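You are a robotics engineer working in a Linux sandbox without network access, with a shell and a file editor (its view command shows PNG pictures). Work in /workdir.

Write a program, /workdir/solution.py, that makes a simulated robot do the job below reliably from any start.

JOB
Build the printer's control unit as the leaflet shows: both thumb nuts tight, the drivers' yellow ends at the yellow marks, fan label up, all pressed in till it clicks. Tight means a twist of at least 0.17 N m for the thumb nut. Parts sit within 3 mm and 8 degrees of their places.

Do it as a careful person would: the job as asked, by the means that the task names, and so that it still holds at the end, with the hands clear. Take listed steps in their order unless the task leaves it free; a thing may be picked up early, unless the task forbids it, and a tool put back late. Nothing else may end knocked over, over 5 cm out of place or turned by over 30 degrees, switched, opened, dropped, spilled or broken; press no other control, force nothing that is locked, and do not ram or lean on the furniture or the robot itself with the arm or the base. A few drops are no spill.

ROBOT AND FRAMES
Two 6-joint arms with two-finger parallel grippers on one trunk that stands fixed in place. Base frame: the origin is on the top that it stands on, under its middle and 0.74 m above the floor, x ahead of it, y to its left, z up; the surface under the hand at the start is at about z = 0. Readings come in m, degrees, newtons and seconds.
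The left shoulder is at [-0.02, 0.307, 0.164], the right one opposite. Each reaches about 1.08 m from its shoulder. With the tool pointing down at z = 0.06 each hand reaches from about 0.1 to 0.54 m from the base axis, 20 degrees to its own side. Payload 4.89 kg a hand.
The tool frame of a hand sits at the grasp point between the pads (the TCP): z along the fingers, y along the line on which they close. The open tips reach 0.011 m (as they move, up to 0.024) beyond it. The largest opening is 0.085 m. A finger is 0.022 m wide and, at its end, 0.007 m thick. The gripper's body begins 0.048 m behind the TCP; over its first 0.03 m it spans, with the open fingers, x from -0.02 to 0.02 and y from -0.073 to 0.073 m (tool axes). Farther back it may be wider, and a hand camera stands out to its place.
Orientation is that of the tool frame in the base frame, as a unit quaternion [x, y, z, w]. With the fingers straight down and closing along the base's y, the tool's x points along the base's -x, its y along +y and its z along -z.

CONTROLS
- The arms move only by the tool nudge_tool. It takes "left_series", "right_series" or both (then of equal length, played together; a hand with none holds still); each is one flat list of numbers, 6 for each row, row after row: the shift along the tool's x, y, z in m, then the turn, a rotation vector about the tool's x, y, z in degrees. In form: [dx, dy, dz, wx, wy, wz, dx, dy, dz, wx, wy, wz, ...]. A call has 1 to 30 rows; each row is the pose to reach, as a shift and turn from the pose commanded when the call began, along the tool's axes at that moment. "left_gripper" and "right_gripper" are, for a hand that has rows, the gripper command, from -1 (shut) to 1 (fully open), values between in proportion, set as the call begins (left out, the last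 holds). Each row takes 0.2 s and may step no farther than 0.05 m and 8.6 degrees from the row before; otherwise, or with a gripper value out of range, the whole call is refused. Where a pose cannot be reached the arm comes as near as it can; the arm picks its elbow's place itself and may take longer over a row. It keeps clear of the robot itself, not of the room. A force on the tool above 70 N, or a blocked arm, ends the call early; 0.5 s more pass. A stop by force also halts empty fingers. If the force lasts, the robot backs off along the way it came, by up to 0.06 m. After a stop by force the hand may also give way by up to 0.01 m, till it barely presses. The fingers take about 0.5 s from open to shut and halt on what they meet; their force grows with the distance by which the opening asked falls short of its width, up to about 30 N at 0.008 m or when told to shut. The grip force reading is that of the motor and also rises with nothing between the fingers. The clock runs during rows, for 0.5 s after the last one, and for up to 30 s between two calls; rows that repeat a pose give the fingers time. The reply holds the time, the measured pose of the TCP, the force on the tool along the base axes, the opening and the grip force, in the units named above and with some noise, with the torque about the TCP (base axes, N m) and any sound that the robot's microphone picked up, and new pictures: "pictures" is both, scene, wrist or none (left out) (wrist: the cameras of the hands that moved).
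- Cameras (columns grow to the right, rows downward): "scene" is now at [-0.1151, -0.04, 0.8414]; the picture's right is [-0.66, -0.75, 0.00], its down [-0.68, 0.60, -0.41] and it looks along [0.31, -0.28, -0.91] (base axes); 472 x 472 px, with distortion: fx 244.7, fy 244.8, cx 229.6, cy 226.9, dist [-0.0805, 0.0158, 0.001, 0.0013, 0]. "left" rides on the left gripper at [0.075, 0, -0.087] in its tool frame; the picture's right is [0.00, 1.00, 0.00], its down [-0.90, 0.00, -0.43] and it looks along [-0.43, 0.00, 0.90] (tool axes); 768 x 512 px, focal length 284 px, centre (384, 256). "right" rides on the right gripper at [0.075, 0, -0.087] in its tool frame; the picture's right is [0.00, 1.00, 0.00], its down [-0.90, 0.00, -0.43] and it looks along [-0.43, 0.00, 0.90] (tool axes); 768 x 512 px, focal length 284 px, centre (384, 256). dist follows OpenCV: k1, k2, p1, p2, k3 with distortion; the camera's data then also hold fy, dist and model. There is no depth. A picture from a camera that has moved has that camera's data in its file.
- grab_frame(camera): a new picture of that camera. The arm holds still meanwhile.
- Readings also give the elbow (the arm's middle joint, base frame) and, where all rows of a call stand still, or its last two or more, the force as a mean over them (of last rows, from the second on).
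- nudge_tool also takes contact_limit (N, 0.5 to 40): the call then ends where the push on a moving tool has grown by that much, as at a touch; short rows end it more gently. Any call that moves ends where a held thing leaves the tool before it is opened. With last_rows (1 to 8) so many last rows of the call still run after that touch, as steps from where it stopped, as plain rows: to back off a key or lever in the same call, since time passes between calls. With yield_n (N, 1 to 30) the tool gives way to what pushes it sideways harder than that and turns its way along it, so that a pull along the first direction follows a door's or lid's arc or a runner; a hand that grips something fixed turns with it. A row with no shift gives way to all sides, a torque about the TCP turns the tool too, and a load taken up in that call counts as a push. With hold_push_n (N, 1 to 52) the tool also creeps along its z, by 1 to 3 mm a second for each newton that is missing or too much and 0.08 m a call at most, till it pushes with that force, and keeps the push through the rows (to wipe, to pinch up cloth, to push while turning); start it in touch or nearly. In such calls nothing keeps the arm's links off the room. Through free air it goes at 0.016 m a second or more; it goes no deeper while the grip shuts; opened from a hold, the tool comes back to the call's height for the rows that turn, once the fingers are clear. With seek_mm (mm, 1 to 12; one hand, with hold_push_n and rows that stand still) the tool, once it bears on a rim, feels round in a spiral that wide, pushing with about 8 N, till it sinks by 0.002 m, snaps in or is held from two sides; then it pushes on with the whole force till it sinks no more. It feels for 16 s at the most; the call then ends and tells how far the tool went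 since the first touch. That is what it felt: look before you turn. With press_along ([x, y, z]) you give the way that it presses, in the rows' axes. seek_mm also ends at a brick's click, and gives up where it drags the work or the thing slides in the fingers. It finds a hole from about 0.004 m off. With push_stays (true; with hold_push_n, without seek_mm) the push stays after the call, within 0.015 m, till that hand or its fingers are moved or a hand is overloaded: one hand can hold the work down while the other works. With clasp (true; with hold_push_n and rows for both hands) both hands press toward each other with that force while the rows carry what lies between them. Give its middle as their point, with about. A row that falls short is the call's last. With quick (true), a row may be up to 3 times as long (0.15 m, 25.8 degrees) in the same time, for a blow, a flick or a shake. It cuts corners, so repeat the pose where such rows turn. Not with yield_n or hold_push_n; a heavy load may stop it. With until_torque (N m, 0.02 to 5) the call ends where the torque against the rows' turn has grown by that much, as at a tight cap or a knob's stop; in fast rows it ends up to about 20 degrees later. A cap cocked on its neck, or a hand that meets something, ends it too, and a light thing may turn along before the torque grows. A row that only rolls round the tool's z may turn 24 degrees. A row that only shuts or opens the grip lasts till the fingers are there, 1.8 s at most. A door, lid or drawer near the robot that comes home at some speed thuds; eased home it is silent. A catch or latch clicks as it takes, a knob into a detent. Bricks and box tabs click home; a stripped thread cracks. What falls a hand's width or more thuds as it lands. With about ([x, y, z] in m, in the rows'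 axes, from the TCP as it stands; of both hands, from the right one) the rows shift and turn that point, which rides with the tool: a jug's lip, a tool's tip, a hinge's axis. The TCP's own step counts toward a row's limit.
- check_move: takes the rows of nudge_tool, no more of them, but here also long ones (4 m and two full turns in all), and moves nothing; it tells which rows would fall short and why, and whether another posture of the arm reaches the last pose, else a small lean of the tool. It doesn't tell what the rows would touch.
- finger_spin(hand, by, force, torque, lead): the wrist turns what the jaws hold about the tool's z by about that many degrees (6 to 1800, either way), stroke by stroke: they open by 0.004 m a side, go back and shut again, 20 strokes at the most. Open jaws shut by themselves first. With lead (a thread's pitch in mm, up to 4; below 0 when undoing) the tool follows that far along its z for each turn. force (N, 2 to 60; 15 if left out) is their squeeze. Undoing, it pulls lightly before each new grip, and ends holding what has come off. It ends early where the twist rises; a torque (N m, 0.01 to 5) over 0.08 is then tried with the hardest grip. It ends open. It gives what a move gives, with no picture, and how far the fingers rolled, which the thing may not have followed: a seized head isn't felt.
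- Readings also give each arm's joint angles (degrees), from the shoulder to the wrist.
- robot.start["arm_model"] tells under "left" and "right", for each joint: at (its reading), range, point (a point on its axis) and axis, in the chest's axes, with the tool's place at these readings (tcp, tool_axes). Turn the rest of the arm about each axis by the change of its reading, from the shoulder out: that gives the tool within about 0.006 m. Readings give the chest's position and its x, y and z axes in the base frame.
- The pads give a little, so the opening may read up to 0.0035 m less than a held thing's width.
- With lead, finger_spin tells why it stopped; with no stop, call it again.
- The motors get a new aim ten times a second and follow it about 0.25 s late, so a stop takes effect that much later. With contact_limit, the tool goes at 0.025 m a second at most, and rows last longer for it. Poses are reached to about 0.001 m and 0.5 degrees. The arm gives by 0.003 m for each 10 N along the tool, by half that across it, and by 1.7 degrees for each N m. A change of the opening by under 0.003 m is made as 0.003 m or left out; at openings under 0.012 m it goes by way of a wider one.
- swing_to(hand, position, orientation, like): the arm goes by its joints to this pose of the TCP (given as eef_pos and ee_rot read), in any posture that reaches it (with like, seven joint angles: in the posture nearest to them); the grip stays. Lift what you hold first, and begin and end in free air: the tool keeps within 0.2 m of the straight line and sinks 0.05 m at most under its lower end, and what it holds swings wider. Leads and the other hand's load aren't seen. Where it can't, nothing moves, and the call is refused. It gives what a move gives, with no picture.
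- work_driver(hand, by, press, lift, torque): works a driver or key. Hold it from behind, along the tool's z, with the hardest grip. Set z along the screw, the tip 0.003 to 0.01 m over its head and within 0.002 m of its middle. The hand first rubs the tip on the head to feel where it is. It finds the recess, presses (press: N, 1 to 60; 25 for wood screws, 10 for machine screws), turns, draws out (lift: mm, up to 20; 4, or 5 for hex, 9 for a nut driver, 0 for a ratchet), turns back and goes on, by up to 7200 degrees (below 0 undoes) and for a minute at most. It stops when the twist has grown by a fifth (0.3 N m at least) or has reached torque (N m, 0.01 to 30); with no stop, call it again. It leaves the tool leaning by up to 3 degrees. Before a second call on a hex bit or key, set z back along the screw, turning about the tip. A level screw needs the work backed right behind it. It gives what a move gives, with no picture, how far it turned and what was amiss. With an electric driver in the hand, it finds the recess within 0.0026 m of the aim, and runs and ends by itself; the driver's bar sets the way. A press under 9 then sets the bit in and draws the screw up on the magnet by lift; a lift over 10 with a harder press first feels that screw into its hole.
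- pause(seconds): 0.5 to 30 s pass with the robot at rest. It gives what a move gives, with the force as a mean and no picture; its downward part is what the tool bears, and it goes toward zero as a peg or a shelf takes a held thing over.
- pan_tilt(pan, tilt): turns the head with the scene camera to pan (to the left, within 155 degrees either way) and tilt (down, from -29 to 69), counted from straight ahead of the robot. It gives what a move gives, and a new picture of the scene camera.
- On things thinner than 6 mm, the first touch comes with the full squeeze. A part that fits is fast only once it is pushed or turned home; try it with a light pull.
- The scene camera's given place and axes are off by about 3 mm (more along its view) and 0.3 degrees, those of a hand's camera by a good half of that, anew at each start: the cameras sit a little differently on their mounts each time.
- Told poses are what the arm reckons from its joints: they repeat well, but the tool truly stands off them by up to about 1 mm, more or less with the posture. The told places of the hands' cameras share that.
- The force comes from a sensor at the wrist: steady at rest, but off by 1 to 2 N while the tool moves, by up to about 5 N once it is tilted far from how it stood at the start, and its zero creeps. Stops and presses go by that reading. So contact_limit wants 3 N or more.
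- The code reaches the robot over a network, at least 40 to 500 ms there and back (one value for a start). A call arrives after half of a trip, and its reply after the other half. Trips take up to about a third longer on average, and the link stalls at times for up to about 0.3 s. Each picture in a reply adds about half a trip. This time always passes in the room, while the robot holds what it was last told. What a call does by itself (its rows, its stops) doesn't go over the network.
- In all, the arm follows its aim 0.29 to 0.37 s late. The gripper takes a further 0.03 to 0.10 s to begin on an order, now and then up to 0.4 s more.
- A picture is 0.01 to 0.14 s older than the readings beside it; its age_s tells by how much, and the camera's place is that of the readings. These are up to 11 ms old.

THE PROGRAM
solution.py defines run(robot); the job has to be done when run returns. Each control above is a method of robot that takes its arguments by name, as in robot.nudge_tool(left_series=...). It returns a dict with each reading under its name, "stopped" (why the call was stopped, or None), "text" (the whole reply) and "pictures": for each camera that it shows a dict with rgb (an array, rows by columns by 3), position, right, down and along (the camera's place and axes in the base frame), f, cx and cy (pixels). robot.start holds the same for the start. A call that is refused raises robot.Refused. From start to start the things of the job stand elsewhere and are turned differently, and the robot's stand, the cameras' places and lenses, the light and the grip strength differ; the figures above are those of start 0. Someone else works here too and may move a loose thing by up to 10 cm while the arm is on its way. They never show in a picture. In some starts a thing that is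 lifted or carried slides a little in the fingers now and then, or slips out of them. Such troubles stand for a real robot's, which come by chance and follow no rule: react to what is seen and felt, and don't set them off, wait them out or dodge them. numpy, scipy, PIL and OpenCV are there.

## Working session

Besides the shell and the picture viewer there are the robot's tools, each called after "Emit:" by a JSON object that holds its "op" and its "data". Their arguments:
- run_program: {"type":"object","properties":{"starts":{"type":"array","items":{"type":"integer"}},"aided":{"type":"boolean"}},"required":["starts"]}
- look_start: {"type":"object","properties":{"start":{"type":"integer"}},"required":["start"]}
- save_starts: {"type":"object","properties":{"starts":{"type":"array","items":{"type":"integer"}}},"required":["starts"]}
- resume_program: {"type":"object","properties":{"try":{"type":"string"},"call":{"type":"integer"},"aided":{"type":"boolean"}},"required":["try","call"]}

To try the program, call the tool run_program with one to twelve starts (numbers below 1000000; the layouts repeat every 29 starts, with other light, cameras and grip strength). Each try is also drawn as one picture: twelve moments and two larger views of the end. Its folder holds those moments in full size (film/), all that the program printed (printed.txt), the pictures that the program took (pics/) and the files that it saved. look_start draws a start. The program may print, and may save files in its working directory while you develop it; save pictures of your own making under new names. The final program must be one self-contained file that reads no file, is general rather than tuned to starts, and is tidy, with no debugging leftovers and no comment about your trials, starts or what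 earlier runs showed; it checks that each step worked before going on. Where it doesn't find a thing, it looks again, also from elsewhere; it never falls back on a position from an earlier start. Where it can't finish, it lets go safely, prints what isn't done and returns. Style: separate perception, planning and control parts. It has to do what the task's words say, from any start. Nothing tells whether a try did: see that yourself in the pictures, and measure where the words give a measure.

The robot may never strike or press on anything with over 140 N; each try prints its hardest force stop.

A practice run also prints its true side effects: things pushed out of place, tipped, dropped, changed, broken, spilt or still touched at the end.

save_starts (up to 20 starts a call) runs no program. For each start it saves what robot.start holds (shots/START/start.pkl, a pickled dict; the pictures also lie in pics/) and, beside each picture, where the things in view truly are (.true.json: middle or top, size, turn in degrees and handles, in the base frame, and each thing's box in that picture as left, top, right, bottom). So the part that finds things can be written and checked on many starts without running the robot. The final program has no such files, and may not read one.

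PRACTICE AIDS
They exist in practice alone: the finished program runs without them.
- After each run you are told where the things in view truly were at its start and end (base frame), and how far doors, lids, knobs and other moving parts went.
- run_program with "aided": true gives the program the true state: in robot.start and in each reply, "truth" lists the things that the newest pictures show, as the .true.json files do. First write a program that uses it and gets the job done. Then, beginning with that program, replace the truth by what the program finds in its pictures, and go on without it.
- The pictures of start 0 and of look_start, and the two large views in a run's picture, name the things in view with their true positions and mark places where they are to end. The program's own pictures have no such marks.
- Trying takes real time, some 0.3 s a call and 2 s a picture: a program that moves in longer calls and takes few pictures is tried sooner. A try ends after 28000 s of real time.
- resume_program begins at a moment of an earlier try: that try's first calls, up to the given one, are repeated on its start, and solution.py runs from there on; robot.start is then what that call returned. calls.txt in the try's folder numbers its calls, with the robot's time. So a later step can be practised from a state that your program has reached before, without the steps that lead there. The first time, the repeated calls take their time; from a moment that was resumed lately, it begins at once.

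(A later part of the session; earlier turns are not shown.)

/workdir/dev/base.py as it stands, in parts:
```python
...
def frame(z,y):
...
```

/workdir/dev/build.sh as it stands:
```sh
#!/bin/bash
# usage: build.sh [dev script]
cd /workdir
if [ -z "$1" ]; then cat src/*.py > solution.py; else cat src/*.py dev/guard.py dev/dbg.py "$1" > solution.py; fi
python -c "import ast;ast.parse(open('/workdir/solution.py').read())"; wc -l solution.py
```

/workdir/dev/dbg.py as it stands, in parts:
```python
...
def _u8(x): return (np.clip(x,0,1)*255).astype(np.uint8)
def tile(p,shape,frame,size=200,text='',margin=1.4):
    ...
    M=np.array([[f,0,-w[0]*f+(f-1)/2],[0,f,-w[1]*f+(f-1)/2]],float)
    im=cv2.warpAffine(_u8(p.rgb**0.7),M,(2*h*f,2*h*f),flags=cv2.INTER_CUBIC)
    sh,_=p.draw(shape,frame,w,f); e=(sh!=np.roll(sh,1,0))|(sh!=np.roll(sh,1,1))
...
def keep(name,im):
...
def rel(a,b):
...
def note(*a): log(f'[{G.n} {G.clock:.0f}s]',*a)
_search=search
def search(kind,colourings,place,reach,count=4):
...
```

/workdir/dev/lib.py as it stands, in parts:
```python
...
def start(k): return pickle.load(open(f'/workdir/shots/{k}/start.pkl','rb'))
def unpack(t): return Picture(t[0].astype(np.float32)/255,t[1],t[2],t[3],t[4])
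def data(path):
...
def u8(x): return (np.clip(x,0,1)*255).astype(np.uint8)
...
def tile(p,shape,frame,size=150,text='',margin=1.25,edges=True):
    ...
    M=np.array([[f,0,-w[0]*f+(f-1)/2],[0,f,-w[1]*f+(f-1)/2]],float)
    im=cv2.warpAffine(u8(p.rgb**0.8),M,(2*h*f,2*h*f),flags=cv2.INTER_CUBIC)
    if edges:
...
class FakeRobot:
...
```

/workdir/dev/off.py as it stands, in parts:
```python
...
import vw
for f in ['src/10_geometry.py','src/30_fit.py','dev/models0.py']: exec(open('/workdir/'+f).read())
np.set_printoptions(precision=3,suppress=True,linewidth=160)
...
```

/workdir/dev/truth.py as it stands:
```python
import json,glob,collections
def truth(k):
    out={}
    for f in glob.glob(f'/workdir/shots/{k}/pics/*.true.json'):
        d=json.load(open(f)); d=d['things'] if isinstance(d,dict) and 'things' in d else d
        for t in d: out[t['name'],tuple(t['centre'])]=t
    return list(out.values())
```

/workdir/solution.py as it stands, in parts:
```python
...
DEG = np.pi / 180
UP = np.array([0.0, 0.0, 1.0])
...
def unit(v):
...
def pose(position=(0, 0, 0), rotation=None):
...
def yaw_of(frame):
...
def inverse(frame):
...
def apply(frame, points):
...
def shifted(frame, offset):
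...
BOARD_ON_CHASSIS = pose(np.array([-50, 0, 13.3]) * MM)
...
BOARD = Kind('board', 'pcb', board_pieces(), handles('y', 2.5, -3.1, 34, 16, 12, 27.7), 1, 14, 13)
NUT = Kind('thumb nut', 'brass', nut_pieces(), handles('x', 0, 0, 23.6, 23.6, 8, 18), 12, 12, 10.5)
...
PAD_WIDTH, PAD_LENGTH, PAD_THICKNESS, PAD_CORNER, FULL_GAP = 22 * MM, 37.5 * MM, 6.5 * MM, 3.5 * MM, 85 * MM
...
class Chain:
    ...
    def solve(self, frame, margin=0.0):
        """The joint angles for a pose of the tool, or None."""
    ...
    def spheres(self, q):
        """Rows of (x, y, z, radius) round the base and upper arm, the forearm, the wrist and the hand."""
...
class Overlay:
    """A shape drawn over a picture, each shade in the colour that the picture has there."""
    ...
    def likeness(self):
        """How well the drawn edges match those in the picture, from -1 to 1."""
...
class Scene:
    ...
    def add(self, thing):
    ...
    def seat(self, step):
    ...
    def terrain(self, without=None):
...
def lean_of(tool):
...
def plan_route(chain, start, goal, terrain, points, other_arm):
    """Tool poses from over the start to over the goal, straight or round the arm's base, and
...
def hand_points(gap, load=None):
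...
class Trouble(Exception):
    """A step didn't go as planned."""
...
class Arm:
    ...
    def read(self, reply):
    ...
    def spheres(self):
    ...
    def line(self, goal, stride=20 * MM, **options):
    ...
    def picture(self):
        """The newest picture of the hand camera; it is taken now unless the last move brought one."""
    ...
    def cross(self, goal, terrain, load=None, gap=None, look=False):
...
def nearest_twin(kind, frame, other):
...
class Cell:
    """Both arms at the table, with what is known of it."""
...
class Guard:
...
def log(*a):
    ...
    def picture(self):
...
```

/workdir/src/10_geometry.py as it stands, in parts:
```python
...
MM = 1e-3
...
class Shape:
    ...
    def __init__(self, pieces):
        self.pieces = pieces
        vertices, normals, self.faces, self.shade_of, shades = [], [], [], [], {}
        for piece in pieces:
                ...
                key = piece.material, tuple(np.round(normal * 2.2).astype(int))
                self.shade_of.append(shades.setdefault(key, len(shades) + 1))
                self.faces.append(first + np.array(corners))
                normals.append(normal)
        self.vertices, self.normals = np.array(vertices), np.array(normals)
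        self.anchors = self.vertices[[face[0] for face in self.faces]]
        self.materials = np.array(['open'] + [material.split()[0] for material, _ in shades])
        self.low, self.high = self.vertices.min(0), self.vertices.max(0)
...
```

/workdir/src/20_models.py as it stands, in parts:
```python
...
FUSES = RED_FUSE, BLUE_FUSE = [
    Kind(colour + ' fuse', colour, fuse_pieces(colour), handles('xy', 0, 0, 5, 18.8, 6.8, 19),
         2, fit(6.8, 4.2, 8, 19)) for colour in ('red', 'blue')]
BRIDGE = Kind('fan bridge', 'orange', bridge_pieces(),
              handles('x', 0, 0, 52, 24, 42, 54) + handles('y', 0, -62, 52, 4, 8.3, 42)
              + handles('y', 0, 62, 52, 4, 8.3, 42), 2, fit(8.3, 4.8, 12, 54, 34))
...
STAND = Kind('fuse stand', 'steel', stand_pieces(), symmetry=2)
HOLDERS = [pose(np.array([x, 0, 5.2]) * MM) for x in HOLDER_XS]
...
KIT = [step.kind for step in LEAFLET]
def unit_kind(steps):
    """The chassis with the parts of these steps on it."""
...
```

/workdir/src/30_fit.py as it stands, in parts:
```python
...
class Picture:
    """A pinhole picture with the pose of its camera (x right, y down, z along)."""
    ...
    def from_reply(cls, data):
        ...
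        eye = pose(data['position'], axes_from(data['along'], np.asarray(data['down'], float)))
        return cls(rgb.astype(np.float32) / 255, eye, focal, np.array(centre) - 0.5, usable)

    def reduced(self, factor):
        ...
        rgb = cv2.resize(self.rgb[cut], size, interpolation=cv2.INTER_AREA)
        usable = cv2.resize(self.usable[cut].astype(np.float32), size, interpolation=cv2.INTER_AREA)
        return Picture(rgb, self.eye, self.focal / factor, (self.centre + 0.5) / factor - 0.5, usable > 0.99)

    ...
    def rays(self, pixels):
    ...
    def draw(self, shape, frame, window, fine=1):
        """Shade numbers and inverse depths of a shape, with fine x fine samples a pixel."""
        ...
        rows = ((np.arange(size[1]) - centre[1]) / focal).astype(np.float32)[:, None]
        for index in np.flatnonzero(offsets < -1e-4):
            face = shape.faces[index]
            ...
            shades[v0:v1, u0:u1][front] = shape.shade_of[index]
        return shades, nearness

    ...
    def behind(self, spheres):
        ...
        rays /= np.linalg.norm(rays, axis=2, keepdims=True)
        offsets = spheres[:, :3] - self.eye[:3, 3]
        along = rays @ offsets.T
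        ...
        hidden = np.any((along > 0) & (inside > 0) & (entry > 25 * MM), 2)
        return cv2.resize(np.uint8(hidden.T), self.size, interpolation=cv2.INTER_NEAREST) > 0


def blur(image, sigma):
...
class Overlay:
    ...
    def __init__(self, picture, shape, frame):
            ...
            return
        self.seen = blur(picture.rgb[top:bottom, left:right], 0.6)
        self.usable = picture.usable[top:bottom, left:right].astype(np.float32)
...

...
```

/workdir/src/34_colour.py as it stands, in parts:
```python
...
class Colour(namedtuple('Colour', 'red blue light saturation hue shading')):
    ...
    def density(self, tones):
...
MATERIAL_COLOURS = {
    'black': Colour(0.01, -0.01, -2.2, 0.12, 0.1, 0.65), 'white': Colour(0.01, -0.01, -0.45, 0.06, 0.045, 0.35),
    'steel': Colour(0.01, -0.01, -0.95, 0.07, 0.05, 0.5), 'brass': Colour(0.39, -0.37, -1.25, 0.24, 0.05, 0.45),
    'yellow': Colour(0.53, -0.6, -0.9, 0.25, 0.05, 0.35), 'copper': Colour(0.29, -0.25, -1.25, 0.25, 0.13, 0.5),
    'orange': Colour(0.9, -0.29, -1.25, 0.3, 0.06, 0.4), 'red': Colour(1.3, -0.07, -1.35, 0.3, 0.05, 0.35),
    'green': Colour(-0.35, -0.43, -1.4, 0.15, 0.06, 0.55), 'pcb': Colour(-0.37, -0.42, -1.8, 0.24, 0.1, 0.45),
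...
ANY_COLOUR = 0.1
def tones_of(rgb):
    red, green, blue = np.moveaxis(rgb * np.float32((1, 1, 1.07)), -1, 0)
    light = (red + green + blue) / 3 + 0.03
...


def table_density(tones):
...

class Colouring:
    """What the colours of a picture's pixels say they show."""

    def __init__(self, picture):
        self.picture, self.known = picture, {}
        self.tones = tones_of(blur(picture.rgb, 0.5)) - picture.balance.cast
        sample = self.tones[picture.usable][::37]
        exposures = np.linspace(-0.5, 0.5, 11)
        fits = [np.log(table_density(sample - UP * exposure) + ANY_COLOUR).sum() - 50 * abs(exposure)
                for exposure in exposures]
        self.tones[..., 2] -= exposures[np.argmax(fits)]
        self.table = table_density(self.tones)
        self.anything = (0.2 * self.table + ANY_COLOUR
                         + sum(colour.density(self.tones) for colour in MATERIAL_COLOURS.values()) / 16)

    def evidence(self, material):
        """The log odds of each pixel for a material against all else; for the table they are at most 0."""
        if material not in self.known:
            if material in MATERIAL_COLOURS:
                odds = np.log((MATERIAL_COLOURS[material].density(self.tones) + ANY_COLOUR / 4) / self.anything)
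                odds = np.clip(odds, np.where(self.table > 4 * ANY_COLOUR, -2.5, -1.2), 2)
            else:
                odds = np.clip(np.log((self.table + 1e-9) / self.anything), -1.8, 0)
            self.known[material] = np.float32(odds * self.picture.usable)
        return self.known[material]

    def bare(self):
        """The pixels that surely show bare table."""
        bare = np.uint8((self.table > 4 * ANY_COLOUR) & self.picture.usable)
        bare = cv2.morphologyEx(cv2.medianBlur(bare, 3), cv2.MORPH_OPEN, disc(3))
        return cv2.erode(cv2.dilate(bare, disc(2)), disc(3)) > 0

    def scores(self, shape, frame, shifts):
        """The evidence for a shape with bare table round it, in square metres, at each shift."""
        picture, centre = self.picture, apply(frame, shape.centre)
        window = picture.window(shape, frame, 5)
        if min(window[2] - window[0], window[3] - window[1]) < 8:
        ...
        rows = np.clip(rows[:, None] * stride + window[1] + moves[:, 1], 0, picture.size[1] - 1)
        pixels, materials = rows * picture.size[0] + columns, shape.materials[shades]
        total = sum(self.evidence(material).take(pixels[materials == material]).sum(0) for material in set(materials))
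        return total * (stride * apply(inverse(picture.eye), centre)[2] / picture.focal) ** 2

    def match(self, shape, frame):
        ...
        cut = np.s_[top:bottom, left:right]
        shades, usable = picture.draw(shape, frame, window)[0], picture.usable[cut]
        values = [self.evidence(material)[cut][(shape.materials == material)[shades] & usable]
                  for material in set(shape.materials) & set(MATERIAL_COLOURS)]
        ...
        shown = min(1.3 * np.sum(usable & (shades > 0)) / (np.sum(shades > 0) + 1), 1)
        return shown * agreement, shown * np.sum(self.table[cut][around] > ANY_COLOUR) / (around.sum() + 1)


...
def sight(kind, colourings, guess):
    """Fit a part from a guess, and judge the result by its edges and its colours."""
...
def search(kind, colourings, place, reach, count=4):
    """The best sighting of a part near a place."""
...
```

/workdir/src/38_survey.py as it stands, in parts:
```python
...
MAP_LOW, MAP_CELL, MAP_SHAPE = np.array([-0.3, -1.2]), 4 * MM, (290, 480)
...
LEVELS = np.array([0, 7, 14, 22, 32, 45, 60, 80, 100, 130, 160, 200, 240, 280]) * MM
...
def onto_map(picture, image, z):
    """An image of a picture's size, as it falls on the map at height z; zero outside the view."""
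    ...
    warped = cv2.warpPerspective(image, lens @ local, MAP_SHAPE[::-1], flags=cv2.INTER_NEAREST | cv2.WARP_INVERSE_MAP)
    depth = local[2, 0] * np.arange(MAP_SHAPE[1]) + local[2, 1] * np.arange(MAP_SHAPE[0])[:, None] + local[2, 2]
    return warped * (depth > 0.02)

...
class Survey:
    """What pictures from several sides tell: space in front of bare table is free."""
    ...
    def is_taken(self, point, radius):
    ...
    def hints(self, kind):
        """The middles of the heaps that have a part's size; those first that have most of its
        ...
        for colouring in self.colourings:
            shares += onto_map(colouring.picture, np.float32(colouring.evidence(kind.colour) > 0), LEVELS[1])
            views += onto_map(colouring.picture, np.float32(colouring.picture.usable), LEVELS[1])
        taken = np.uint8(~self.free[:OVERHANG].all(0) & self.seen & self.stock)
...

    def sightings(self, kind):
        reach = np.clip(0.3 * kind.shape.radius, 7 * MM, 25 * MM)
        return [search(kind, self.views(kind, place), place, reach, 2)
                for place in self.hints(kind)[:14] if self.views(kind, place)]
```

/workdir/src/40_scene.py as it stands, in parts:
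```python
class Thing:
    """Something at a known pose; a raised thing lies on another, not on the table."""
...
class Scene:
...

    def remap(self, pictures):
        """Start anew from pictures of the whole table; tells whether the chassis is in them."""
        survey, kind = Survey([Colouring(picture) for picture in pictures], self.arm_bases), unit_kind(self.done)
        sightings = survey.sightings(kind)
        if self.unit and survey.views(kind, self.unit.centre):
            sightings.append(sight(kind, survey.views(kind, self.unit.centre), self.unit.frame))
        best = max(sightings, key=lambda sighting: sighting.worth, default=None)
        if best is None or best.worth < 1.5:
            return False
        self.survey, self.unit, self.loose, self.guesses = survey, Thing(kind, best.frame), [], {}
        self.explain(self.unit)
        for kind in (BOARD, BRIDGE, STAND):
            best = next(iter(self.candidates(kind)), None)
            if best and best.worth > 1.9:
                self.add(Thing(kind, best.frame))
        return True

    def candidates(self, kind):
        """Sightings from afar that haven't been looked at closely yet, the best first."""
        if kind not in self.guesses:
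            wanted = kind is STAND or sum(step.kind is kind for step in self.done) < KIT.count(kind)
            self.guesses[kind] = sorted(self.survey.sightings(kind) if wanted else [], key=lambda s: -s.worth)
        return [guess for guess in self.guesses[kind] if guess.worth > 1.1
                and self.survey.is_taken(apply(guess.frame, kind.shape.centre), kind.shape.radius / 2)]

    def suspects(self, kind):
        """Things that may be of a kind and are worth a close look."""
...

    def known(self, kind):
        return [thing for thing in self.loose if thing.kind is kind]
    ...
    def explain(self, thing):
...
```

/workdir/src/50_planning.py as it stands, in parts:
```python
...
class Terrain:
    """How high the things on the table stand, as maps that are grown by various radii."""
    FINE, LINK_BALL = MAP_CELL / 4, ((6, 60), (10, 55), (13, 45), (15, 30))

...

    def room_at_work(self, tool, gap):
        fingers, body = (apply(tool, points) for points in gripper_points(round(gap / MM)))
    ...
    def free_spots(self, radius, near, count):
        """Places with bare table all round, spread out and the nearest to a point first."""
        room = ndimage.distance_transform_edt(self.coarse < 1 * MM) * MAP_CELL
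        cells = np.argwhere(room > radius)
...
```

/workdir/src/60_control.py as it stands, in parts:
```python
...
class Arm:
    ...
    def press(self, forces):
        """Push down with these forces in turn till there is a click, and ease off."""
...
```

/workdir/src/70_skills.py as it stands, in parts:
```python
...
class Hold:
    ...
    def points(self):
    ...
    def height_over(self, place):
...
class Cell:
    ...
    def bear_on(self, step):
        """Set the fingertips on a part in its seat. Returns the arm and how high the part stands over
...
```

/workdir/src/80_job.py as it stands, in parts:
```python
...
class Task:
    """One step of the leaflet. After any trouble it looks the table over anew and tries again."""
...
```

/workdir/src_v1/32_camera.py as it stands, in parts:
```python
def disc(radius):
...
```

```bash
cd /workdir && python - <<'E'
s=open('dev/dbg.py').read()
head=s[:s.index('_search=search')]
s=head+r'''
def meta(tag,picture,**k):
    with open('meta.pkl','ab') as f: pickle.dump(dict(tag=tag,n=G.n,eye=picture.eye,usable=cv2.imencode('.png',np.uint8(picture.usable))[1].tobytes(),cast=picture.balance.cast,truth=G.truth,**k),f)
def wrap_method(cls,name):
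    def deco(f):
        old=getattr(cls,name); setattr(cls,name,lambda self,*a,**k: f(old,self,*a,**k))
    return deco
def near_truth(c,r=0.012):
    T=[t for t in (G.truth or []) if np.linalg.norm(np.array(t['centre'][:2])-c[:2])<r]
    return [(t['name'],np.round((np.array(t['centre'])-c)*1e3,1).tolist(),t.get('tilt')) for t in T]
@wrap_method(Arm,'picture')
def _(old,self):
    p=old(self); meta('pic',p,hand=self.name,tool=self.tool,gap=self.gap); return p
@wrap_method(Thing,'relocate')
def _(old,self,colourings,reach,trust):
    before=self.frame; s=old(self,colourings,reach,trust); kind=self.kind
    t=f'{kind.name[:6]} L{s.likeness:.2f} A{s.agreement:.2f} B{s.bareness:.2f}'; c=apply(s.frame,kind.shape.centre)
    note('see' if trust else 'examine',t,'OK' if s.is_convincing else 'NO',np.round(c,4),np.round(s.frame[2,:3],2),rel(before,kind.nearest_twin(s.frame,before)),near_truth(c))
    meta('see',colourings[-1].picture,kind=kind.name,before=before,frame=s.frame,raised=self.raised,views=len(colourings))
    keep('see',tile(colourings[-1].picture,kind.shape,s.frame,200,f'{G.n} '+t)); return s
_fih=fit_in_hand
def fit_in_hand(kind,picture,tool,guess,up):
    f=_fih(kind,picture,tool,guess,up); g=guess if f is None else f; l=Overlay(picture,kind.marks,tool@g).likeness()
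    note('inhand',kind.name,'NONE' if f is None else '',round(l,2),rel(np.eye(4),pose(g[:3,3]-guess[:3,3],g[:3,:3]@guess[:3,:3].T)))
    meta('hand',picture,kind=kind.name,tool=tool,expected=guess,up=up,frame=f)
    keep('hand',tile(picture,kind.shape,tool@g,200,f'{G.n} {l:.2f}')); return f
@wrap_method(Thing,'refit')
def _(old,self,picture):
    before=self.frame; t=time.time(); ok=old(self,picture); l=Overlay(picture,self.kind.marks,self.frame).likeness(); B=BOARD_ON_CHASSIS if self.kind is not STAND else np.eye(4)
    note('refit',self.kind.name,ok,round(l,2),rel(before@B,self.frame@B),'z',round(self.frame[2,3]*1e3,1),f'{time.time()-t:.1f}s')
    meta('refit',picture,kind=self.kind.name,before=before,frame=self.frame,done=len(CELL.scene.done))
    keep('unit',tile(picture,self.kind.marks,self.frame,500,f'{G.n} {l:.2f}',1.0)); return ok
def dump(planner):
    sc=CELL.scene; th=planner.thing
    pickle.dump(dict(clutter=sc.clutter,unit=sc.unit.frame,done=len(sc.done),kind=th.kind.name,thing=th.frame,raised=th.raised,seats=planner.seats,loose=[(t.kind.name,t.frame) for t in sc.loose if t is not th],joints=[a.joints for a in CELL.arms]),open(f'state{G.n}.pkl','wb'))
@wrap_method(TransferPlanner,'next_transfer')
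def _(old,self,shunned=()):
    t=time.time(); tr=old(self,shunned)
    if tr is None: note('NOPLAN',self.kind.name,self.thing.centre,f'{time.time()-t:.1f}s'); dump(self)
    else: note('plan',self.kind.name,tr.arm.name,'final' if tr.final else 'table','ROUGH'*tr.grasp.rough,'lean',round(lean_of(self.thing.frame@tr.grasp.frame)/DEG),round(lean_of(tr.target@tr.grasp.frame)/DEG),'w',round(tr.grasp.width*1e3,1),'area',round(tr.grasp.area*1e6),tr.target[:2,3],f'{time.time()-t:.1f}s')
    return tr
@wrap_method(Cell,'pick')
def _(old,self,planner,transfer):
    ok=old(self,planner,transfer); note('picked' if ok else 'REPLAN',transfer.arm.gap); return ok
@wrap_method(Cell,'survey')
def _(old,self):
    global CELL
    CELL=self; t=time.time(); old(self); note('survey',self.scene.unit.frame[:3,3],round(yaw_of(self.scene.unit.frame)/DEG),[t.kind.name for t in self.scene.loose],f'{time.time()-t:.0f}s')
@wrap_method(Cell,'let_go')
def _(old,self,room):
    h=self.hold; note('let_go',h.kind.name,'foot z',round(apply(h.arm.tool@h.frame,h.kind.shape.vertices)[:,2].min()*1e3,1),'F',h.arm.force); old(self,room)
@wrap_method(Cell,'bear_on')
def _(old,self,step):
    arm,tool=old(self,step); note('bear',step.kind.name,arm.name,None if tool is None else round((arm.tool[2,3]-tool[2,3])*1e3,1),'gap',arm.gap); return arm,tool
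@wrap_method(Hold,'feed')
def _(old,self,seat,short):
    self.seat=seat; n=G.n; ok=old(self,seat,short); note('feed',self.kind.name,ok,'short',round(short*1e3,1),'calls',G.n-n,rel(seat,self.arm.tool@self.frame),'tool',np.round(inverse(self.arm.tool)[:3,:3]@((self.arm.tool@self.frame)[:3,3]-seat[:3,3])*(1e3,1e3,0),1)); return ok
@wrap_method(Hold,'feel_round')
def _(old,self):
    rim=self.arm.tool; n=G.n; h=self.height_over(self.seat); ok=old(self); a=rim[:3,1]; d=self.arm.tool[:3,3]-rim[:3,3]
    note('feel',self.kind.name,ok,'rim',round(h*1e3,1),'probes',G.n-n,'moved',np.round(np.array([d@np.cross(UP,a),d@a,d[2]])*1e3,1),'F',self.arm.force); return ok
@wrap_method(Hold,'is_walled')
def _(old,self):
    h=self.height_over(self.seat); ok=old(self); note('walled',ok,round(h*1e3,1)); return ok
@wrap_method(Arm,'press')
def _(old,self,forces):
    z=self.tool; n=G.n; old(self,forces); note('press',forces,'calls',G.n-n-1,'click',self.clicked,'moved',np.round((self.tool-z)[:3,3]*1e3,1),'gap',self.gap)
@wrap_method(Arm,'spin')
def _(old,self,*a):
    z=self.tool; n=G.n; ok=old(self,*a); note('spin',ok,'calls',G.n-n,'moved',np.round((self.tool-z)[:3,3]*1e3,1),self.reply['stopped']); return ok
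@wrap_method(Task,'carry_out')
def _(old,self):
    note('=====',self.kind.name,f'wall {time.time()-G.t0:.0f}'); ok=old(self); note('result',ok); return ok
_T=Trouble.__init__
def _ti(self,*a): _T(self,*a); note('TROUBLE',*a,[f.name for f in traceback.extract_stack()[-7:-1] if f.name not in('_','<lambda>')])
Trouble.__init__=_ti
def guard(robot,calls,wall):
    global G
    G=Guard(robot,calls,wall); return G
_run=run
'''
open('dev/dbg.py','w').write(s)
E
cat > dev/x9.py <<'E'
SEEN=set()
@wrap_method(Task,'secure')
def _(old,self):
    if self.is_fast and self.kind not in SEEN and self.kind not in (BOARD,NUT):
        SEEN.add(self.kind); arm,tool=self.cell.bear_on(self.step); arm.clicked=False
        if tool is not None: arm.press([36])
        arm.line(shifted(arm.aim,UP*0.02))
    return old(self)
Task.ATTEMPTS=4
def run(robot):
    try: _run(guard(robot,1100,3300))
    except SystemError: print('guard')
    except Exception: log(traceback.format_exc()); print(traceback.format_exc()[-300:])
E
dev/build.sh dev/x9.py; python -m pyflakes solution.py 2>/dev/null | head -20; cat > dev/t62.py <<'E'
exec(open('/workdir/dev/lib.py').read())
for k in range(29):
    r=FakeRobot(k); c=Cell(r); T=c.scene.terrain(); out=[]
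    for arm in c.arms:
        clear=arm.aim.copy(); clear[0,3],clear[2,3]=min(clear[0,3],0.55),max(clear[2,3],0.17); arm.aim=arm.tool=clear; arm.joints=arm.chain.solve(clear)
    L,R=c.arms
    out=[plan_route(a.chain,a.aim,a.park_pose,T,hand_points(FULL_GAP),a.other.spheres()) is not None for a in (R,L)]
    print(k,out,L.aim[:3,3],R.aim[:3,3],round(L.camera.likeness,2),round(R.camera.likeness,2))
E
OMP_NUM_THREADS=1 python dev/t62.py
```

```text
2287 solution.py
0 [True, True] [ 0.55  -0.091  0.284] [ 0.208 -0.922  0.26 ] 0.94 0.94
1 [True, True] [0.55  0.09  0.332] [ 0.55  -0.447  0.281] 0.9 0.93
2 [True, True] [ 0.55  -0.016  0.315] [ 0.206 -0.929  0.332] 0.93 0.87
3 [True, True] [ 0.55  -0.032  0.305] [ 0.53  -0.581  0.325] 0.9 0.91
4 [True, True] [ 0.55  -0.051  0.322] [ 0.208 -0.914  0.315] 0.87 0.83
5 [True, True] [ 0.472 -0.049  0.264] [ 0.508 -0.537  0.274] 0.91 0.95
6 [True, True] [ 0.474 -0.025  0.248] [ 0.208 -0.917  0.339] 0.93 0.95
7 [True, True] [ 0.388 -0.02   0.349] [ 0.457 -0.474  0.318] 0.88 0.93
8 [True, True] [ 0.472 -0.047  0.248] [ 0.294 -0.769  0.34 ] 0.91 0.88
9 [True, True] [ 0.385 -0.052  0.344] [ 0.208 -0.911  0.346] 0.87 0.93
10 [True, True] [ 0.388 -0.023  0.351] [ 0.206 -0.925  0.253] 0.85 0.95
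11 [True, True] [ 0.385 -0.05   0.352] [ 0.298 -0.771  0.356] 0.84 0.87
12 [True, True] [ 0.55  -0.024  0.32 ] [ 0.351 -0.899  0.357] 0.98 0.9
13 [True, True] [ 0.388 -0.024  0.342] [ 0.542 -0.524  0.303] 0.92 0.91
14 [True, True] [ 0.55  -0.019  0.267] [ 0.351 -0.895  0.283] 0.93 0.9
15 [True, True] [ 0.466 -0.092  0.269] [ 0.317 -0.789  0.338] 0.88 0.87
16 [True, True] [ 0.47  -0.067  0.279] [ 0.469 -0.549  0.306] 0.89 0.94
17 [True, True] [ 0.474 -0.023  0.255] [ 0.402 -0.512  0.304] 0.87 0.89
18 [True, True] [ 0.475 -0.019  0.296] [ 0.506 -0.534  0.248] 0.94 0.94
19 [True, True] [ 0.55  -0.015  0.308] [ 0.208 -0.92   0.3  ] 0.94 0.94
20 [True, True] [ 0.473 -0.035  0.273] [ 0.461 -0.582  0.291] 0.83 0.93
21 [True, True] [ 0.55  -0.022  0.309] [ 0.291 -0.766  0.265] 0.86 0.89
22 [True, True] [ 0.55  -0.005  0.311] [ 0.35  -0.895  0.295] 0.92 0.91
23 [True, True] [ 0.55  -0.066  0.312] [ 0.208 -0.917  0.25 ] 0.93 0.92
24 [True, True] [ 0.469 -0.07   0.278] [ 0.303 -0.775  0.281] 0.88 0.91
25 [True, True] [ 0.55  -0.031  0.305] [ 0.351 -0.892  0.28 ] 0.95 0.92
26 [True, True] [ 0.387 -0.038  0.338] [ 0.208 -0.917  0.259] 0.82 0.95
27 [True, True] [ 0.472 -0.058  0.279] [ 0.208 -0.914  0.267] 0.95 0.94
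28 [True, True] [ 0.55  -0.021  0.305] [ 0.497 -0.579  0.275] 0.88 0.95
```

```bash
cd /workdir && (OMP_NUM_THREADS=1 nohup python dev/t57.py 7 8 9 10 11 12 13 14 15 16 17 18 19 20 21 22 23 24 25 26 27 28 0 1 2 3 > dev/t57.out 2>&1 &) ; sleep 1; tail -5 dev/t44.out
```

```text
22 9 True 2 79s 
23 9 True 2 82s 
24 9 True 2 77s 
25 9 True 1 82s 
26 9 True 2 98s 
```

Emit:
{"op": "run_program", "data": {"starts": [116,117,118,119,121,122,123,124,125,126,127,128], "aided": true}}

```text
start 116: the simulator could not run this start; take another

start 117: the simulator could not run this start; take another

start 118: the simulator could not run this start; take another

start 119: the simulator could not run this start; take another

start 121: the simulator could not run this start; take another

start 122: the simulator could not run this start; take another

start 123: the simulator could not run this start; take another

start 124: the simulator could not run this start; take another

start 125: the simulator could not run this start; take another

start 126: the simulator could not run this start; take another

start 127: the simulator could not run this start; take another

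start 128: the simulator could not run this start; take another
```

```bash
cd /workdir; ls runs | tail -14; ls runs/*start116* 2>/dev/null | head; cat dev/t57.out; free -m; ps aux | grep python | head
```

```text
013_start27
013_start28
014_start116
014_start117
014_start118
014_start119
014_start121
014_start122
014_start123
014_start124
014_start125
014_start126
014_start127
014_start128
calls.log
log.txt
meta.pkl
pics
printed.txt
solution.py
stand 7 [ 0.353  0.131 -0.   ] 90 2.43
7 l35 l l lll lrr l lll - ll lll lrl ll rl l42>l l56>l ll l 35s
stand 8 [0.404 0.084 0.001] 90 2.15
8 l l l rl llr lll lll rl ll ll lrl rl ll ll42>l l56>l rr l 39s
stand 9 [ 0.403 -0.22  -0.003] 90 2.3
9 r r r rr[22s] rr20[1064s] rr[18s] rrr[1624s] r35 lrr[21s] lrl rrr20 rr rr35 l42>l ll42>r20 - r 2835s
               total        used        free      shared  buff/cache   available
Mem:            3984         969        3052          13         174        3015
Swap:              0           0           0
agent    14703  0.0  0.0   4320  2688 ?        S    06:22   0:00 grep python
```

```bash
cd /workdir && pkill -f dev/t57.py; for d in runs/014_*; do echo $d $(grep -c '^#' $d/calls.log) $(grep '^#' $d/calls.log | tail -1 | sed 's/.*wall/wall/') $(tail -1 $d/log.txt | cut -c1-100) $(cat $d/printed.txt | tail -1 | cut -c1-100); done; ls -la --time-style=full-iso runs/014_start116 runs/014_start116/pics | head -40; dmesg 2>/dev/null | tail -5; cat /sys/fs/cgroup/memory.max /sys/fs/cgroup/memory.events 2>/dev/null
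```

```text
runs/014_start116 11 wall 3.5 total 46 [0 0s] ===== board wall 6
runs/014_start117 13 wall 3.1 total 45 [0 0s] ===== board wall 3
runs/014_start118 12 wall 3.1 total 49 [0 0s] ===== board wall 7
runs/014_start119 12 wall 3.4 total 42 [0 0s] ===== board wall 2
runs/014_start121 11 wall 3.6 total 36 [0 0s] ===== board wall 2
runs/014_start122 11 wall 3.7 total 48 [0 0s] ===== board wall 4
runs/014_start123 11 wall 3.6 total 50 [0 0s] ===== board wall 6
runs/014_start124 12 wall 2.6 total 41 [0 0s] ===== board wall 2
runs/014_start125 11 wall 3.5 total 44 [0 0s] ===== board wall 1
runs/014_start126 11 wall 3.0 total 38 [0 0s] ===== board wall 2
runs/014_start127 11 wall 3.7 total 36 [0 0s] ===== board wall 3
runs/014_start128 11 wall 3.0 total 36 [0 0s] ===== board wall 2
runs/014_start116:
total 196
drwxr-xr-x  4 agent agent   4096 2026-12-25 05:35:10.940988482 +0000 .
drwxr-xr-x 59 agent agent   4096 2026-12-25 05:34:51.928916459 +0000 ..
drwxr-xr-x  2 agent agent   4096 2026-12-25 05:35:45.108986948 +0000 .link
-rw-r--r--  1 agent agent   7486 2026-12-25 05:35:45.248986942 +0000 calls.log
-rw-r--r--  1 agent agent     26 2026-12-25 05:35:05.380988732 +0000 log.txt
-rw-r--r--  1 agent agent  49746 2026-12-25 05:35:46.332986893 +0000 meta.pkl
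drwxr-xr-x  2 agent agent   4096 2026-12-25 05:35:45.040986951 +0000 pics
-rw-r--r--  1 agent agent      0 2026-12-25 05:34:51.916989337 +0000 printed.txt
-rw-r--r--  1 agent agent 117971 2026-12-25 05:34:51.432022826 +0000 solution.py

runs/014_start116/pics:
total 5896
drwxr-xr-x 2 agent agent   4096 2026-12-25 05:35:45.040986951 +0000 .
drwxr-xr-x 4 agent agent   4096 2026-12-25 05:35:10.940988482 +0000 ..
-rw-r--r-- 1 agent agent    196 1970-01-01 00:00:00.000000000 +0000 000_left.json
-rw-r--r-- 1 agent agent 476366 1970-01-01 00:00:00.000000000 +0000 000_left.png
-rw-r--r-- 1 agent agent    194 1970-01-01 00:00:00.000000000 +0000 000_right.json
-rw-r--r-- 1 agent agent 513387 1970-01-01 00:00:00.000000000 +0000 000_right.png
-rw-r--r-- 1 agent agent    277 1970-01-01 00:00:00.000000000 +0000 000_scene.json
-rw-r--r-- 1 agent agent 338600 1970-01-01 00:00:00.000000000 +0000 000_scene.png
-rw-r--r-- 1 agent agent    196 1970-01-01 00:00:00.000000000 +0000 002_left.json
-rw-r--r-- 1 agent agent 476213 1970-01-01 00:00:00.000000000 +0000 002_left.png
-rw-r--r-- 1 agent agent    185 1970-01-01 00:00:00.000000000 +0000 004_left.json
-rw-r--r-- 1 agent agent 474985 1970-01-01 00:00:00.000000000 +0000 004_left.png
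-rw-r--r-- 1 agent agent    199 1970-01-01 00:00:00.000000000 +0000 005_left.json
-rw-r--r-- 1 agent agent 483252 1970-01-01 00:00:00.000000000 +0000 005_left.png
-rw-r--r-- 1 agent agent    198 1970-01-01 00:00:00.000000000 +0000 007_left.json
-rw-r--r-- 1 agent agent 488575 1970-01-01 00:00:00.000000000 +0000 007_left.png
-rw-r--r-- 1 agent agent    198 1970-01-01 00:00:00.000000000 +0000 010_right.json
-rw-r--r-- 1 agent agent 546668 1970-01-01 00:00:00.000000000 +0000 010_right.png
-rw-r--r-- 1 agent agent    198 1970-01-01 00:00:00.000000000 +0000 012_right.json
-rw-r--r-- 1 agent agent 551084 1970-01-01 00:00:00.000000000 +0000 012_right.png
-rw-r--r-- 1 agent agent    200 1970-01-01 00:00:00.000000000 +0000 013_right.json
-rw-r--r-- 1 agent agent 563460 1970-01-01 00:00:00.000000000 +0000 013_right.png
-rw-r--r-- 1 agent agent    199 1970-01-01 00:00:00.000000000 +0000 015_right.json
-rw-r--r-- 1 agent agent 516477 1970-01-01 00:00:00.000000000 +0000 015_right.png
-rw-r--r-- 1 agent agent    198 1970-01-01 00:00:00.000000000 +0000 016_right.json
-rw-r--r-- 1 agent agent 524743 1970-01-01 00:00:00.000000000 +0000 016_right.png
```

```bash
cd /workdir && python - <<'E'
p='src/30_fit.py'; s=open(p).read()
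s=s.replace("return cls(rgb.astype(np.float32) / 255, eye,","return cls(rgb, eye,")
s=s.replace("usable = cv2.resize(self.usable[cut].astype(np.float32), size, interpolation=cv2.INTER_AREA)","usable = cv2.resize(self.usable[cut] * np.uint8(255), size, interpolation=cv2.INTER_AREA)")
s=s.replace("usable > 0.99)","usable == 255)")
s=s.replace("self.seen = blur(picture.rgb[top:bottom, left:right], 0.6)","self.seen = blur(picture.rgb[top:bottom, left:right] / np.float32(255), 0.6)")
a=s.index("        for index in np.flatnonzero(offsets < -1e-4):"); b=s.index("        return shades, nearness")
s=s[:a]+'''        shown = np.flatnonzero(offsets < -1e-4)
        corners = pixels[shape.faces[shown]]
        low, high = np.maximum(corners.min(1), 0).astype(int), np.minimum(corners.max(1) + 2, size).astype(int)
        faces = zip(np.int32(np.round((corners - low[:, None]) * 16)), low.tolist(), high.tolist(),
                    (normals[shown] / offsets[shown, None]).tolist(), near[shape.faces[shown]].max(1).tolist(),
                    shape.shade_of[shown])
        for outline, (u0, v0), (u1, v1), (a, b, c), nearest, shade in faces:
            if u1 > u0 and v1 > v0:
                plane = np.minimum(a * columns[u0:u1] + (b * rows[v0:v1] + c), nearest)
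                plane *= cv2.fillConvexPoly(np.zeros(plane.shape, np.uint8), outline, 1, shift=4)
                so_far = nearness[v0:v1, u0:u1]
                shades[v0:v1, u0:u1][plane > so_far] = shade
                np.maximum(so_far, plane, out=so_far)
'''+s[b:]
a=s.index("        offsets = spheres[:, :3] - self.eye[:3, 3]"); b=s.index("        return cv2.resize(np.uint8(hidden.T)")
s=s[:a]+'''        hidden = np.zeros(rays.shape[:2], bool)
        for offset, radius in zip(spheres[:, :3] - self.eye[:3, 3], spheres[:, 3]):
            along = rays @ offset
            inside = along ** 2 - offset @ offset + radius ** 2
            entry = self.eye[2, 3] + rays[..., 2] * (along - np.sqrt(np.abs(inside)))
            hidden |= (along > 0) & (inside > 0) & (entry > 25 * MM)
'''+s[b:]
open(p,'w').write(s)

p='src/10_geometry.py'; s=open(p).read()
s=s.replace("vertices, normals, self.faces, self.shade_of, shades = [], [], [], [], {}","vertices, normals, outlines, shade_of, shades = [], [], [], [], {}")
s=s.replace("self.shade_of.append(","shade_of.append(").replace("self.faces.append(first + np.array(corners))","outlines.append(first + np.array(corners))")
s=s.replace('''        self.vertices, self.normals = np.array(vertices), np.array(normals)
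        self.anchors = self.vertices[[face[0] for face in self.faces]]
''','''        self.vertices, self.normals, self.shade_of = np.array(vertices), np.array(normals), np.array(shade_of)
        most = max(map(len, outlines))
        self.faces = np.array([outline.take(range(most), mode='clip') for outline in outlines])
        self.anchors = self.vertices[self.faces[:, 0]]
''')
open(p,'w').write(s)

p='src/34_colour.py'; s=open(p).read()
s=s.replace("np.moveaxis(rgb * np.float32((1, 1, 1.07)), -1, 0)","np.moveaxis(rgb * np.float32((1, 1, 1.07)) / 255, -1, 0)")
a=s.index("class Colouring:"); b=s.index("    def scores(self")
s=s[:a]+'''class Colouring:
    """What the colours of a picture's pixels say they show. `colours` are indices into a palette."""

    def __init__(self, picture):
        codes = (blur(picture.rgb, 0.5) // 2) @ np.int32((1 << 14, 1 << 7, 1))
        palette, colours = np.unique(np.where(picture.usable, codes, -1), return_inverse=True)
        self.picture, self.colours, self.known = picture, np.int32(colours).reshape(codes.shape), {}
        self.is_real = palette >= 0
        self.tones = tones_of(np.float32(palette[:, None] >> (14, 7, 0) & 127) * 2 + 0.5) - picture.balance.cast
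        sample = self.tones[self.colours[picture.usable][::37]]
        exposures = np.linspace(-0.5, 0.5, 11)
        fits = [np.log(table_density(sample - UP * exposure) + ANY_COLOUR).sum() - 50 * abs(exposure)
                for exposure in exposures]
        self.tones[:, 2] -= exposures[np.argmax(fits)]
        self.table = table_density(self.tones) * self.is_real
        self.anything = (0.2 * self.table + ANY_COLOUR
                         + sum(colour.density(self.tones) for colour in MATERIAL_COLOURS.values()) / 16)

    def evidence(self, material):
        """The log odds of each colour for a material against all else; for the table they are at most 0."""
        if material not in self.known:
            if material in MATERIAL_COLOURS:
                odds = np.log((MATERIAL_COLOURS[material].density(self.tones) + ANY_COLOUR / 4) / self.anything)
                odds = np.clip(odds, np.where(self.table > 4 * ANY_COLOUR, -2.5, -1.2), 2)
            else:
                odds = np.clip(np.log((self.table + 1e-9) / self.anything), -1.8, 0)
            self.known[material] = np.float32(odds * self.is_real)
        return self.known[material]

    def bare(self):
        """The pixels that surely show bare table."""
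        bare = np.uint8(self.table > 4 * ANY_COLOUR)[self.colours]
        bare = cv2.morphologyEx(cv2.medianBlur(bare, 3), cv2.MORPH_OPEN, disc(3))
        return cv2.erode(cv2.dilate(bare, disc(2)), disc(3)) > 0

'''+s[b:]
s=s.replace('''        pixels, materials = rows * picture.size[0] + columns, shape.materials[shades]
        total = sum(self.evidence(material).take(pixels[materials == material]).sum(0) for material in set(materials))''','''        colours, materials = self.colours.take(rows * picture.size[0] + columns), shape.materials[shades]
        total = sum(self.evidence(material).take(colours[materials == material]).sum(0)
                    for material in set(shape.materials))''')
s=s.replace('''        shades, usable = picture.draw(shape, frame, window)[0], picture.usable[cut]
        values = [self.evidence(material)[cut][(shape.materials == material)[shades] & usable]''','''        shades, usable, colours = picture.draw(shape, frame, window)[0], picture.usable[cut], self.colours[cut]
        values = [self.evidence(material)[colours[(shape.materials == material)[shades] & usable]]''')
s=s.replace("self.table[cut][around] > ANY_COLOUR","self.table[colours[around]] > ANY_COLOUR")
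open(p,'w').write(s)

p='src/38_survey.py'; s=open(p).read()
s=s.replace('''            shares += onto_map(colouring.picture, np.float32(colouring.evidence(kind.colour) > 0), LEVELS[1])
            views += onto_map(colouring.picture, np.float32(colouring.picture.usable), LEVELS[1])''','''            picture, matches = colouring.picture, np.uint8(colouring.evidence(kind.colour) > 0)
            shares += onto_map(picture, matches[colouring.colours], LEVELS[1])
            views += onto_map(picture, np.uint8(picture.usable), LEVELS[1])''')
s=s.replace('''    depth = local[2, 0] * np.arange(MAP_SHAPE[1]) + local[2, 1] * np.arange(MAP_SHAPE[0])[:, None] + local[2, 2]
    return warped * (depth > 0.02)''','''    in_front = local[2, 0] * np.arange(MAP_SHAPE[1]) > 0.02 - local[2, 2] - local[2, 1] * np.arange(MAP_SHAPE[0])[:, None]
    return warped * in_front''')
a=s.index("    def sightings(self, kind):")
s=s[:a]+'''    def sightings(self, kind):
        """What may be things of a kind and is not yet explained: clear sightings as they turn up, then
        the doubtful ones, the best first."""
        reach, doubtful = np.clip(0.3 * kind.shape.radius, 7 * MM, 25 * MM), []
        for place in self.hints(kind)[:14]:
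            if self.views(kind, place) and self.is_taken(place, kind.shape.radius / 2):
                sighting = search(kind, self.views(kind, place), place, reach, 2)
                if sighting.worth > 1.85:
                    yield sighting
                elif sighting.worth > 1.1:
                    doubtful.append((sighting, place))
        for sighting, place in sorted(doubtful, key=lambda entry: -entry[0].worth)[:8]:
            if self.is_taken(place, kind.shape.radius / 2):
                yield sighting
'''
open(p,'w').write(s)

p='src/40_scene.py'; s=open(p).read()
a=s.index("    def remap(self, pictures):"); b=s.index("    def known(self, kind):")
s=s[:a]+'''    def remap(self, pictures):
        """Start anew from pictures of the whole table; tells whether the chassis is in them."""
        survey, kind = Survey([Colouring(picture) for picture in pictures], self.arm_bases), unit_kind(self.done)
        views = survey.views(kind, self.unit.centre) if self.unit else None
        sightings = itertools.chain([sight(kind, views, self.unit.frame)] if views else [], survey.sightings(kind))
        found = next((sighting for sighting in sightings if sighting.worth > 1.55), None)
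        if found is None:
            return False
        self.survey, self.unit, self.loose, self.guesses = survey, Thing(kind, found.frame), [], {}
        self.explain(self.unit)
        for kind in {BOARD, BRIDGE, STAND} - {step.kind for step in self.done}:
            found = next(survey.sightings(kind), None)
            if found and found.worth > 1.9:
                self.add(Thing(kind, found.frame))
        return True

    def suspects(self, kind):
        """Things that may be of a kind and haven't been looked at closely yet."""
        if kind not in self.guesses:
            self.guesses[kind] = self.survey.sightings(kind)
        for guess in self.guesses[kind]:
            yield Thing(kind, guess.frame)
        for stand, holder in itertools.product(self.known(STAND), HOLDERS * (kind in FUSES)):
            yield Thing(kind, stand.seat(holder), raised=True)

'''+s[b:]
s=s.replace("for kind in {BOARD, BRIDGE, STAND} - {step.kind for step in self.done}:\n            found = next(survey.sightings(kind), None)","for kind in (BOARD, BRIDGE, STAND):\n            found = None if any(step.kind is kind for step in self.done) else next(survey.sightings(kind), None)")
open(p,'w').write(s)

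p='src/50_planning.py'; s=open(p).read()
a=s.index("    FINE, LINK_BALL"); b=s.index("    def room_at_work")
s=s[:a]+'''    FINE, STEP, LINK_BALL = MAP_CELL / 4, 0.1 * MM, ((6, 60), (10, 55), (13, 45), (15, 30))

    def __init__(self, clutter, things):
        clutter = np.uint16(clutter / self.STEP)
        drawn, tops = np.zeros(np.multiply(clutter.shape, 4), np.uint16), []
        for thing in things:
            for piece in thing.kind.shape.pieces:
                corners = apply(thing.frame, [(x, y, z) for z in (piece.z0, piece.z1) for x, y in piece.outline])
                tops.append((corners[:, 2].max() / self.STEP, (corners[:, :2] - MAP_LOW) / self.FINE - 0.5))
        for top, cells in sorted(tops, key=lambda entry: entry[0]):
            cv2.fillConvexPoly(drawn, cv2.convexHull(np.int32(cells[:, ::-1] * 16)), float(top), shift=4)
        fine = np.maximum(drawn, cv2.resize(clutter, drawn.shape[::-1], interpolation=cv2.INTER_NEAREST))
        self.coarse = cv2.dilate(fine, np.ones((4, 4)), anchor=(0, 0))[::4, ::4].copy()
        self.maps = {'fingers': (cv2.dilate(fine, disc(1)), self.FINE), 'body': (cv2.dilate(fine, disc(4)), self.FINE),
                     'parts': (cv2.dilate(self.coarse, disc(4)), MAP_CELL),
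                     'travel': (np.maximum(cv2.dilate(self.coarse, disc(5)), 40 * MM / self.STEP), MAP_CELL),
                     'links': (np.max([cv2.dilate(self.coarse, disc(cells)) + lift * MM / self.STEP
                                       for cells, lift in self.LINK_BALL], 0), MAP_CELL)}

    def room(self, points, layer):
        """How far the lowest of these points is above a map."""
        heights, cell = self.maps[layer]
        rows, columns = ((points[:, :2] - MAP_LOW) / cell).astype(int).T
        return float(np.min(points[:, 2] - self.STEP * heights.take(rows * heights.shape[1] + columns, mode='clip')))

'''+s[b:]
s=s.replace("distance_transform_edt(self.coarse < 1 * MM)","distance_transform_edt(self.coarse < 1 * MM / self.STEP)")
open(p,'w').write(s)
p='dev/lib.py'; s=open(p).read()
s=s.replace("Picture(t[0].astype(np.float32)/255,","Picture(t[0],").replace("u8(p.rgb**0.8)","u8((p.rgb/255.)**0.8)")
open(p,'w').write(s)
p='dev/dbg.py'; s=open(p).read()
s=s.replace("_u8(p.rgb**0.7)","cv2.LUT(p.rgb,_u8((np.arange(256)/255)**0.7))")
open(p,'w').write(s)
p='dev/t63.py'; s=open(p).read()
s=s.replace("c=sc.candidates(kind)","c=list(itertools.islice(sc.survey.sightings(kind),KIT.count(kind)))")
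open(p,'w').write(s)
E
OMP_NUM_THREADS=1 python dev/t63.py 5 2>&1 | cut -c1-170
```

```text
import anon 42 file 42 peak 85
pics anon 57 file 43 peak 101
remap 8s anon 90 file 48 peak 146
board 0s 0 [] anon 90 file 48 peak 146
thumb nut 1s 19 [2.25, 2.16] anon 90 file 48 peak 146
driver 3s 6 [1.91, 1.84, 1.81, 1.76, 1.69] anon 90 file 48 peak 146
radio 2s 18 [2.27] anon 90 file 48 peak 146
relay 1s 16 [2.11] anon 90 file 48 peak 146
terminal block 1s 3 [2.22, 2.1, 2.03] anon 90 file 48 peak 146
red fuse 0s 2 [2.12] anon 90 file 48 peak 146
blue fuse 0s 6 [2.31] anon 90 file 48 peak 146
fan bridge 0s 0 [] anon 90 file 48 peak 146
fan 1s 13 [2.44] anon 90 file 48 peak 146
terrain 0.07 anon 113 file 48 peak 161
         2247670 function calls (2243189 primitive calls) in 18.244 seconds

   Ordered by: internal time
   List reduced from 320 to 22 due to restriction <22>

   ncalls  tottime  percall  cumtime  percall filename:lineno(function)
     5455    4.507    0.001    5.953    0.001 /workdir/src/30_fit.py:66(draw)
     4473    1.063    0.000    8.274    0.002 /workdir/src/34_colour.py:94(scores)
    27766    0.958    0.000    0.958    0.000 {method 'take' of 'numpy.ndarray' objects}
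     1575    0.791    0.001    0.791    0.001 {warpPerspective}
    13813    0.751    0.000    0.751    0.000 {GaussianBlur}
       24    0.670    0.028    1.742    0.073 /workdir/src/38_survey.py:95(hints)
      839    0.650    0.001    2.046    0.002 /workdir/src/30_fit.py:179(slopes)
    69557    0.562    0.000    0.562    0.000 {method 'reduce' of 'numpy.ufunc' objects}
   281394    0.542    0.000    0.542    0.000 {fillConvexPoly}
    48600    0.365    0.000    0.375    0.000 /workdir/src/10_geometry.py:57(apply)
     2517    0.331    0.000    0.565    0.000 /workdir/src/30_fit.py:155(_shade_means)
     5952    0.324    0.000    0.324    0.000 {dilate}
     2608    0.309    0.000    0.309    0.000 {resize}
    19791    0.298    0.000    0.746    0.000 /workdir/src/30_fit.py:38(project)
     1575    0.277    0.000    1.145    0.001 /workdir/src/38_survey.py:23(onto_map)
    24930    0.264    0.000    0.909    0.000 /workdir/src/34_colour.py:109(<genexpr>)
      144    0.258    0.002    0.258    0.002 {built-in method scipy.ndimage._nd_image.binary_erosion}
     5224    0.253    0.000    0.862    0.000 /workdir/src/30_fit.py:122(local_mean)
   333628    0.242    0.000    0.242    0.000 {built-in method numpy.zeros}
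    31294    0.234    0.000    0.479    0.000 /workdir/src/10_geometry.py:53(inverse)
      839    0.186    0.000    3.410    0.004 /workdir/src/30_fit.py:130(__init__)
```

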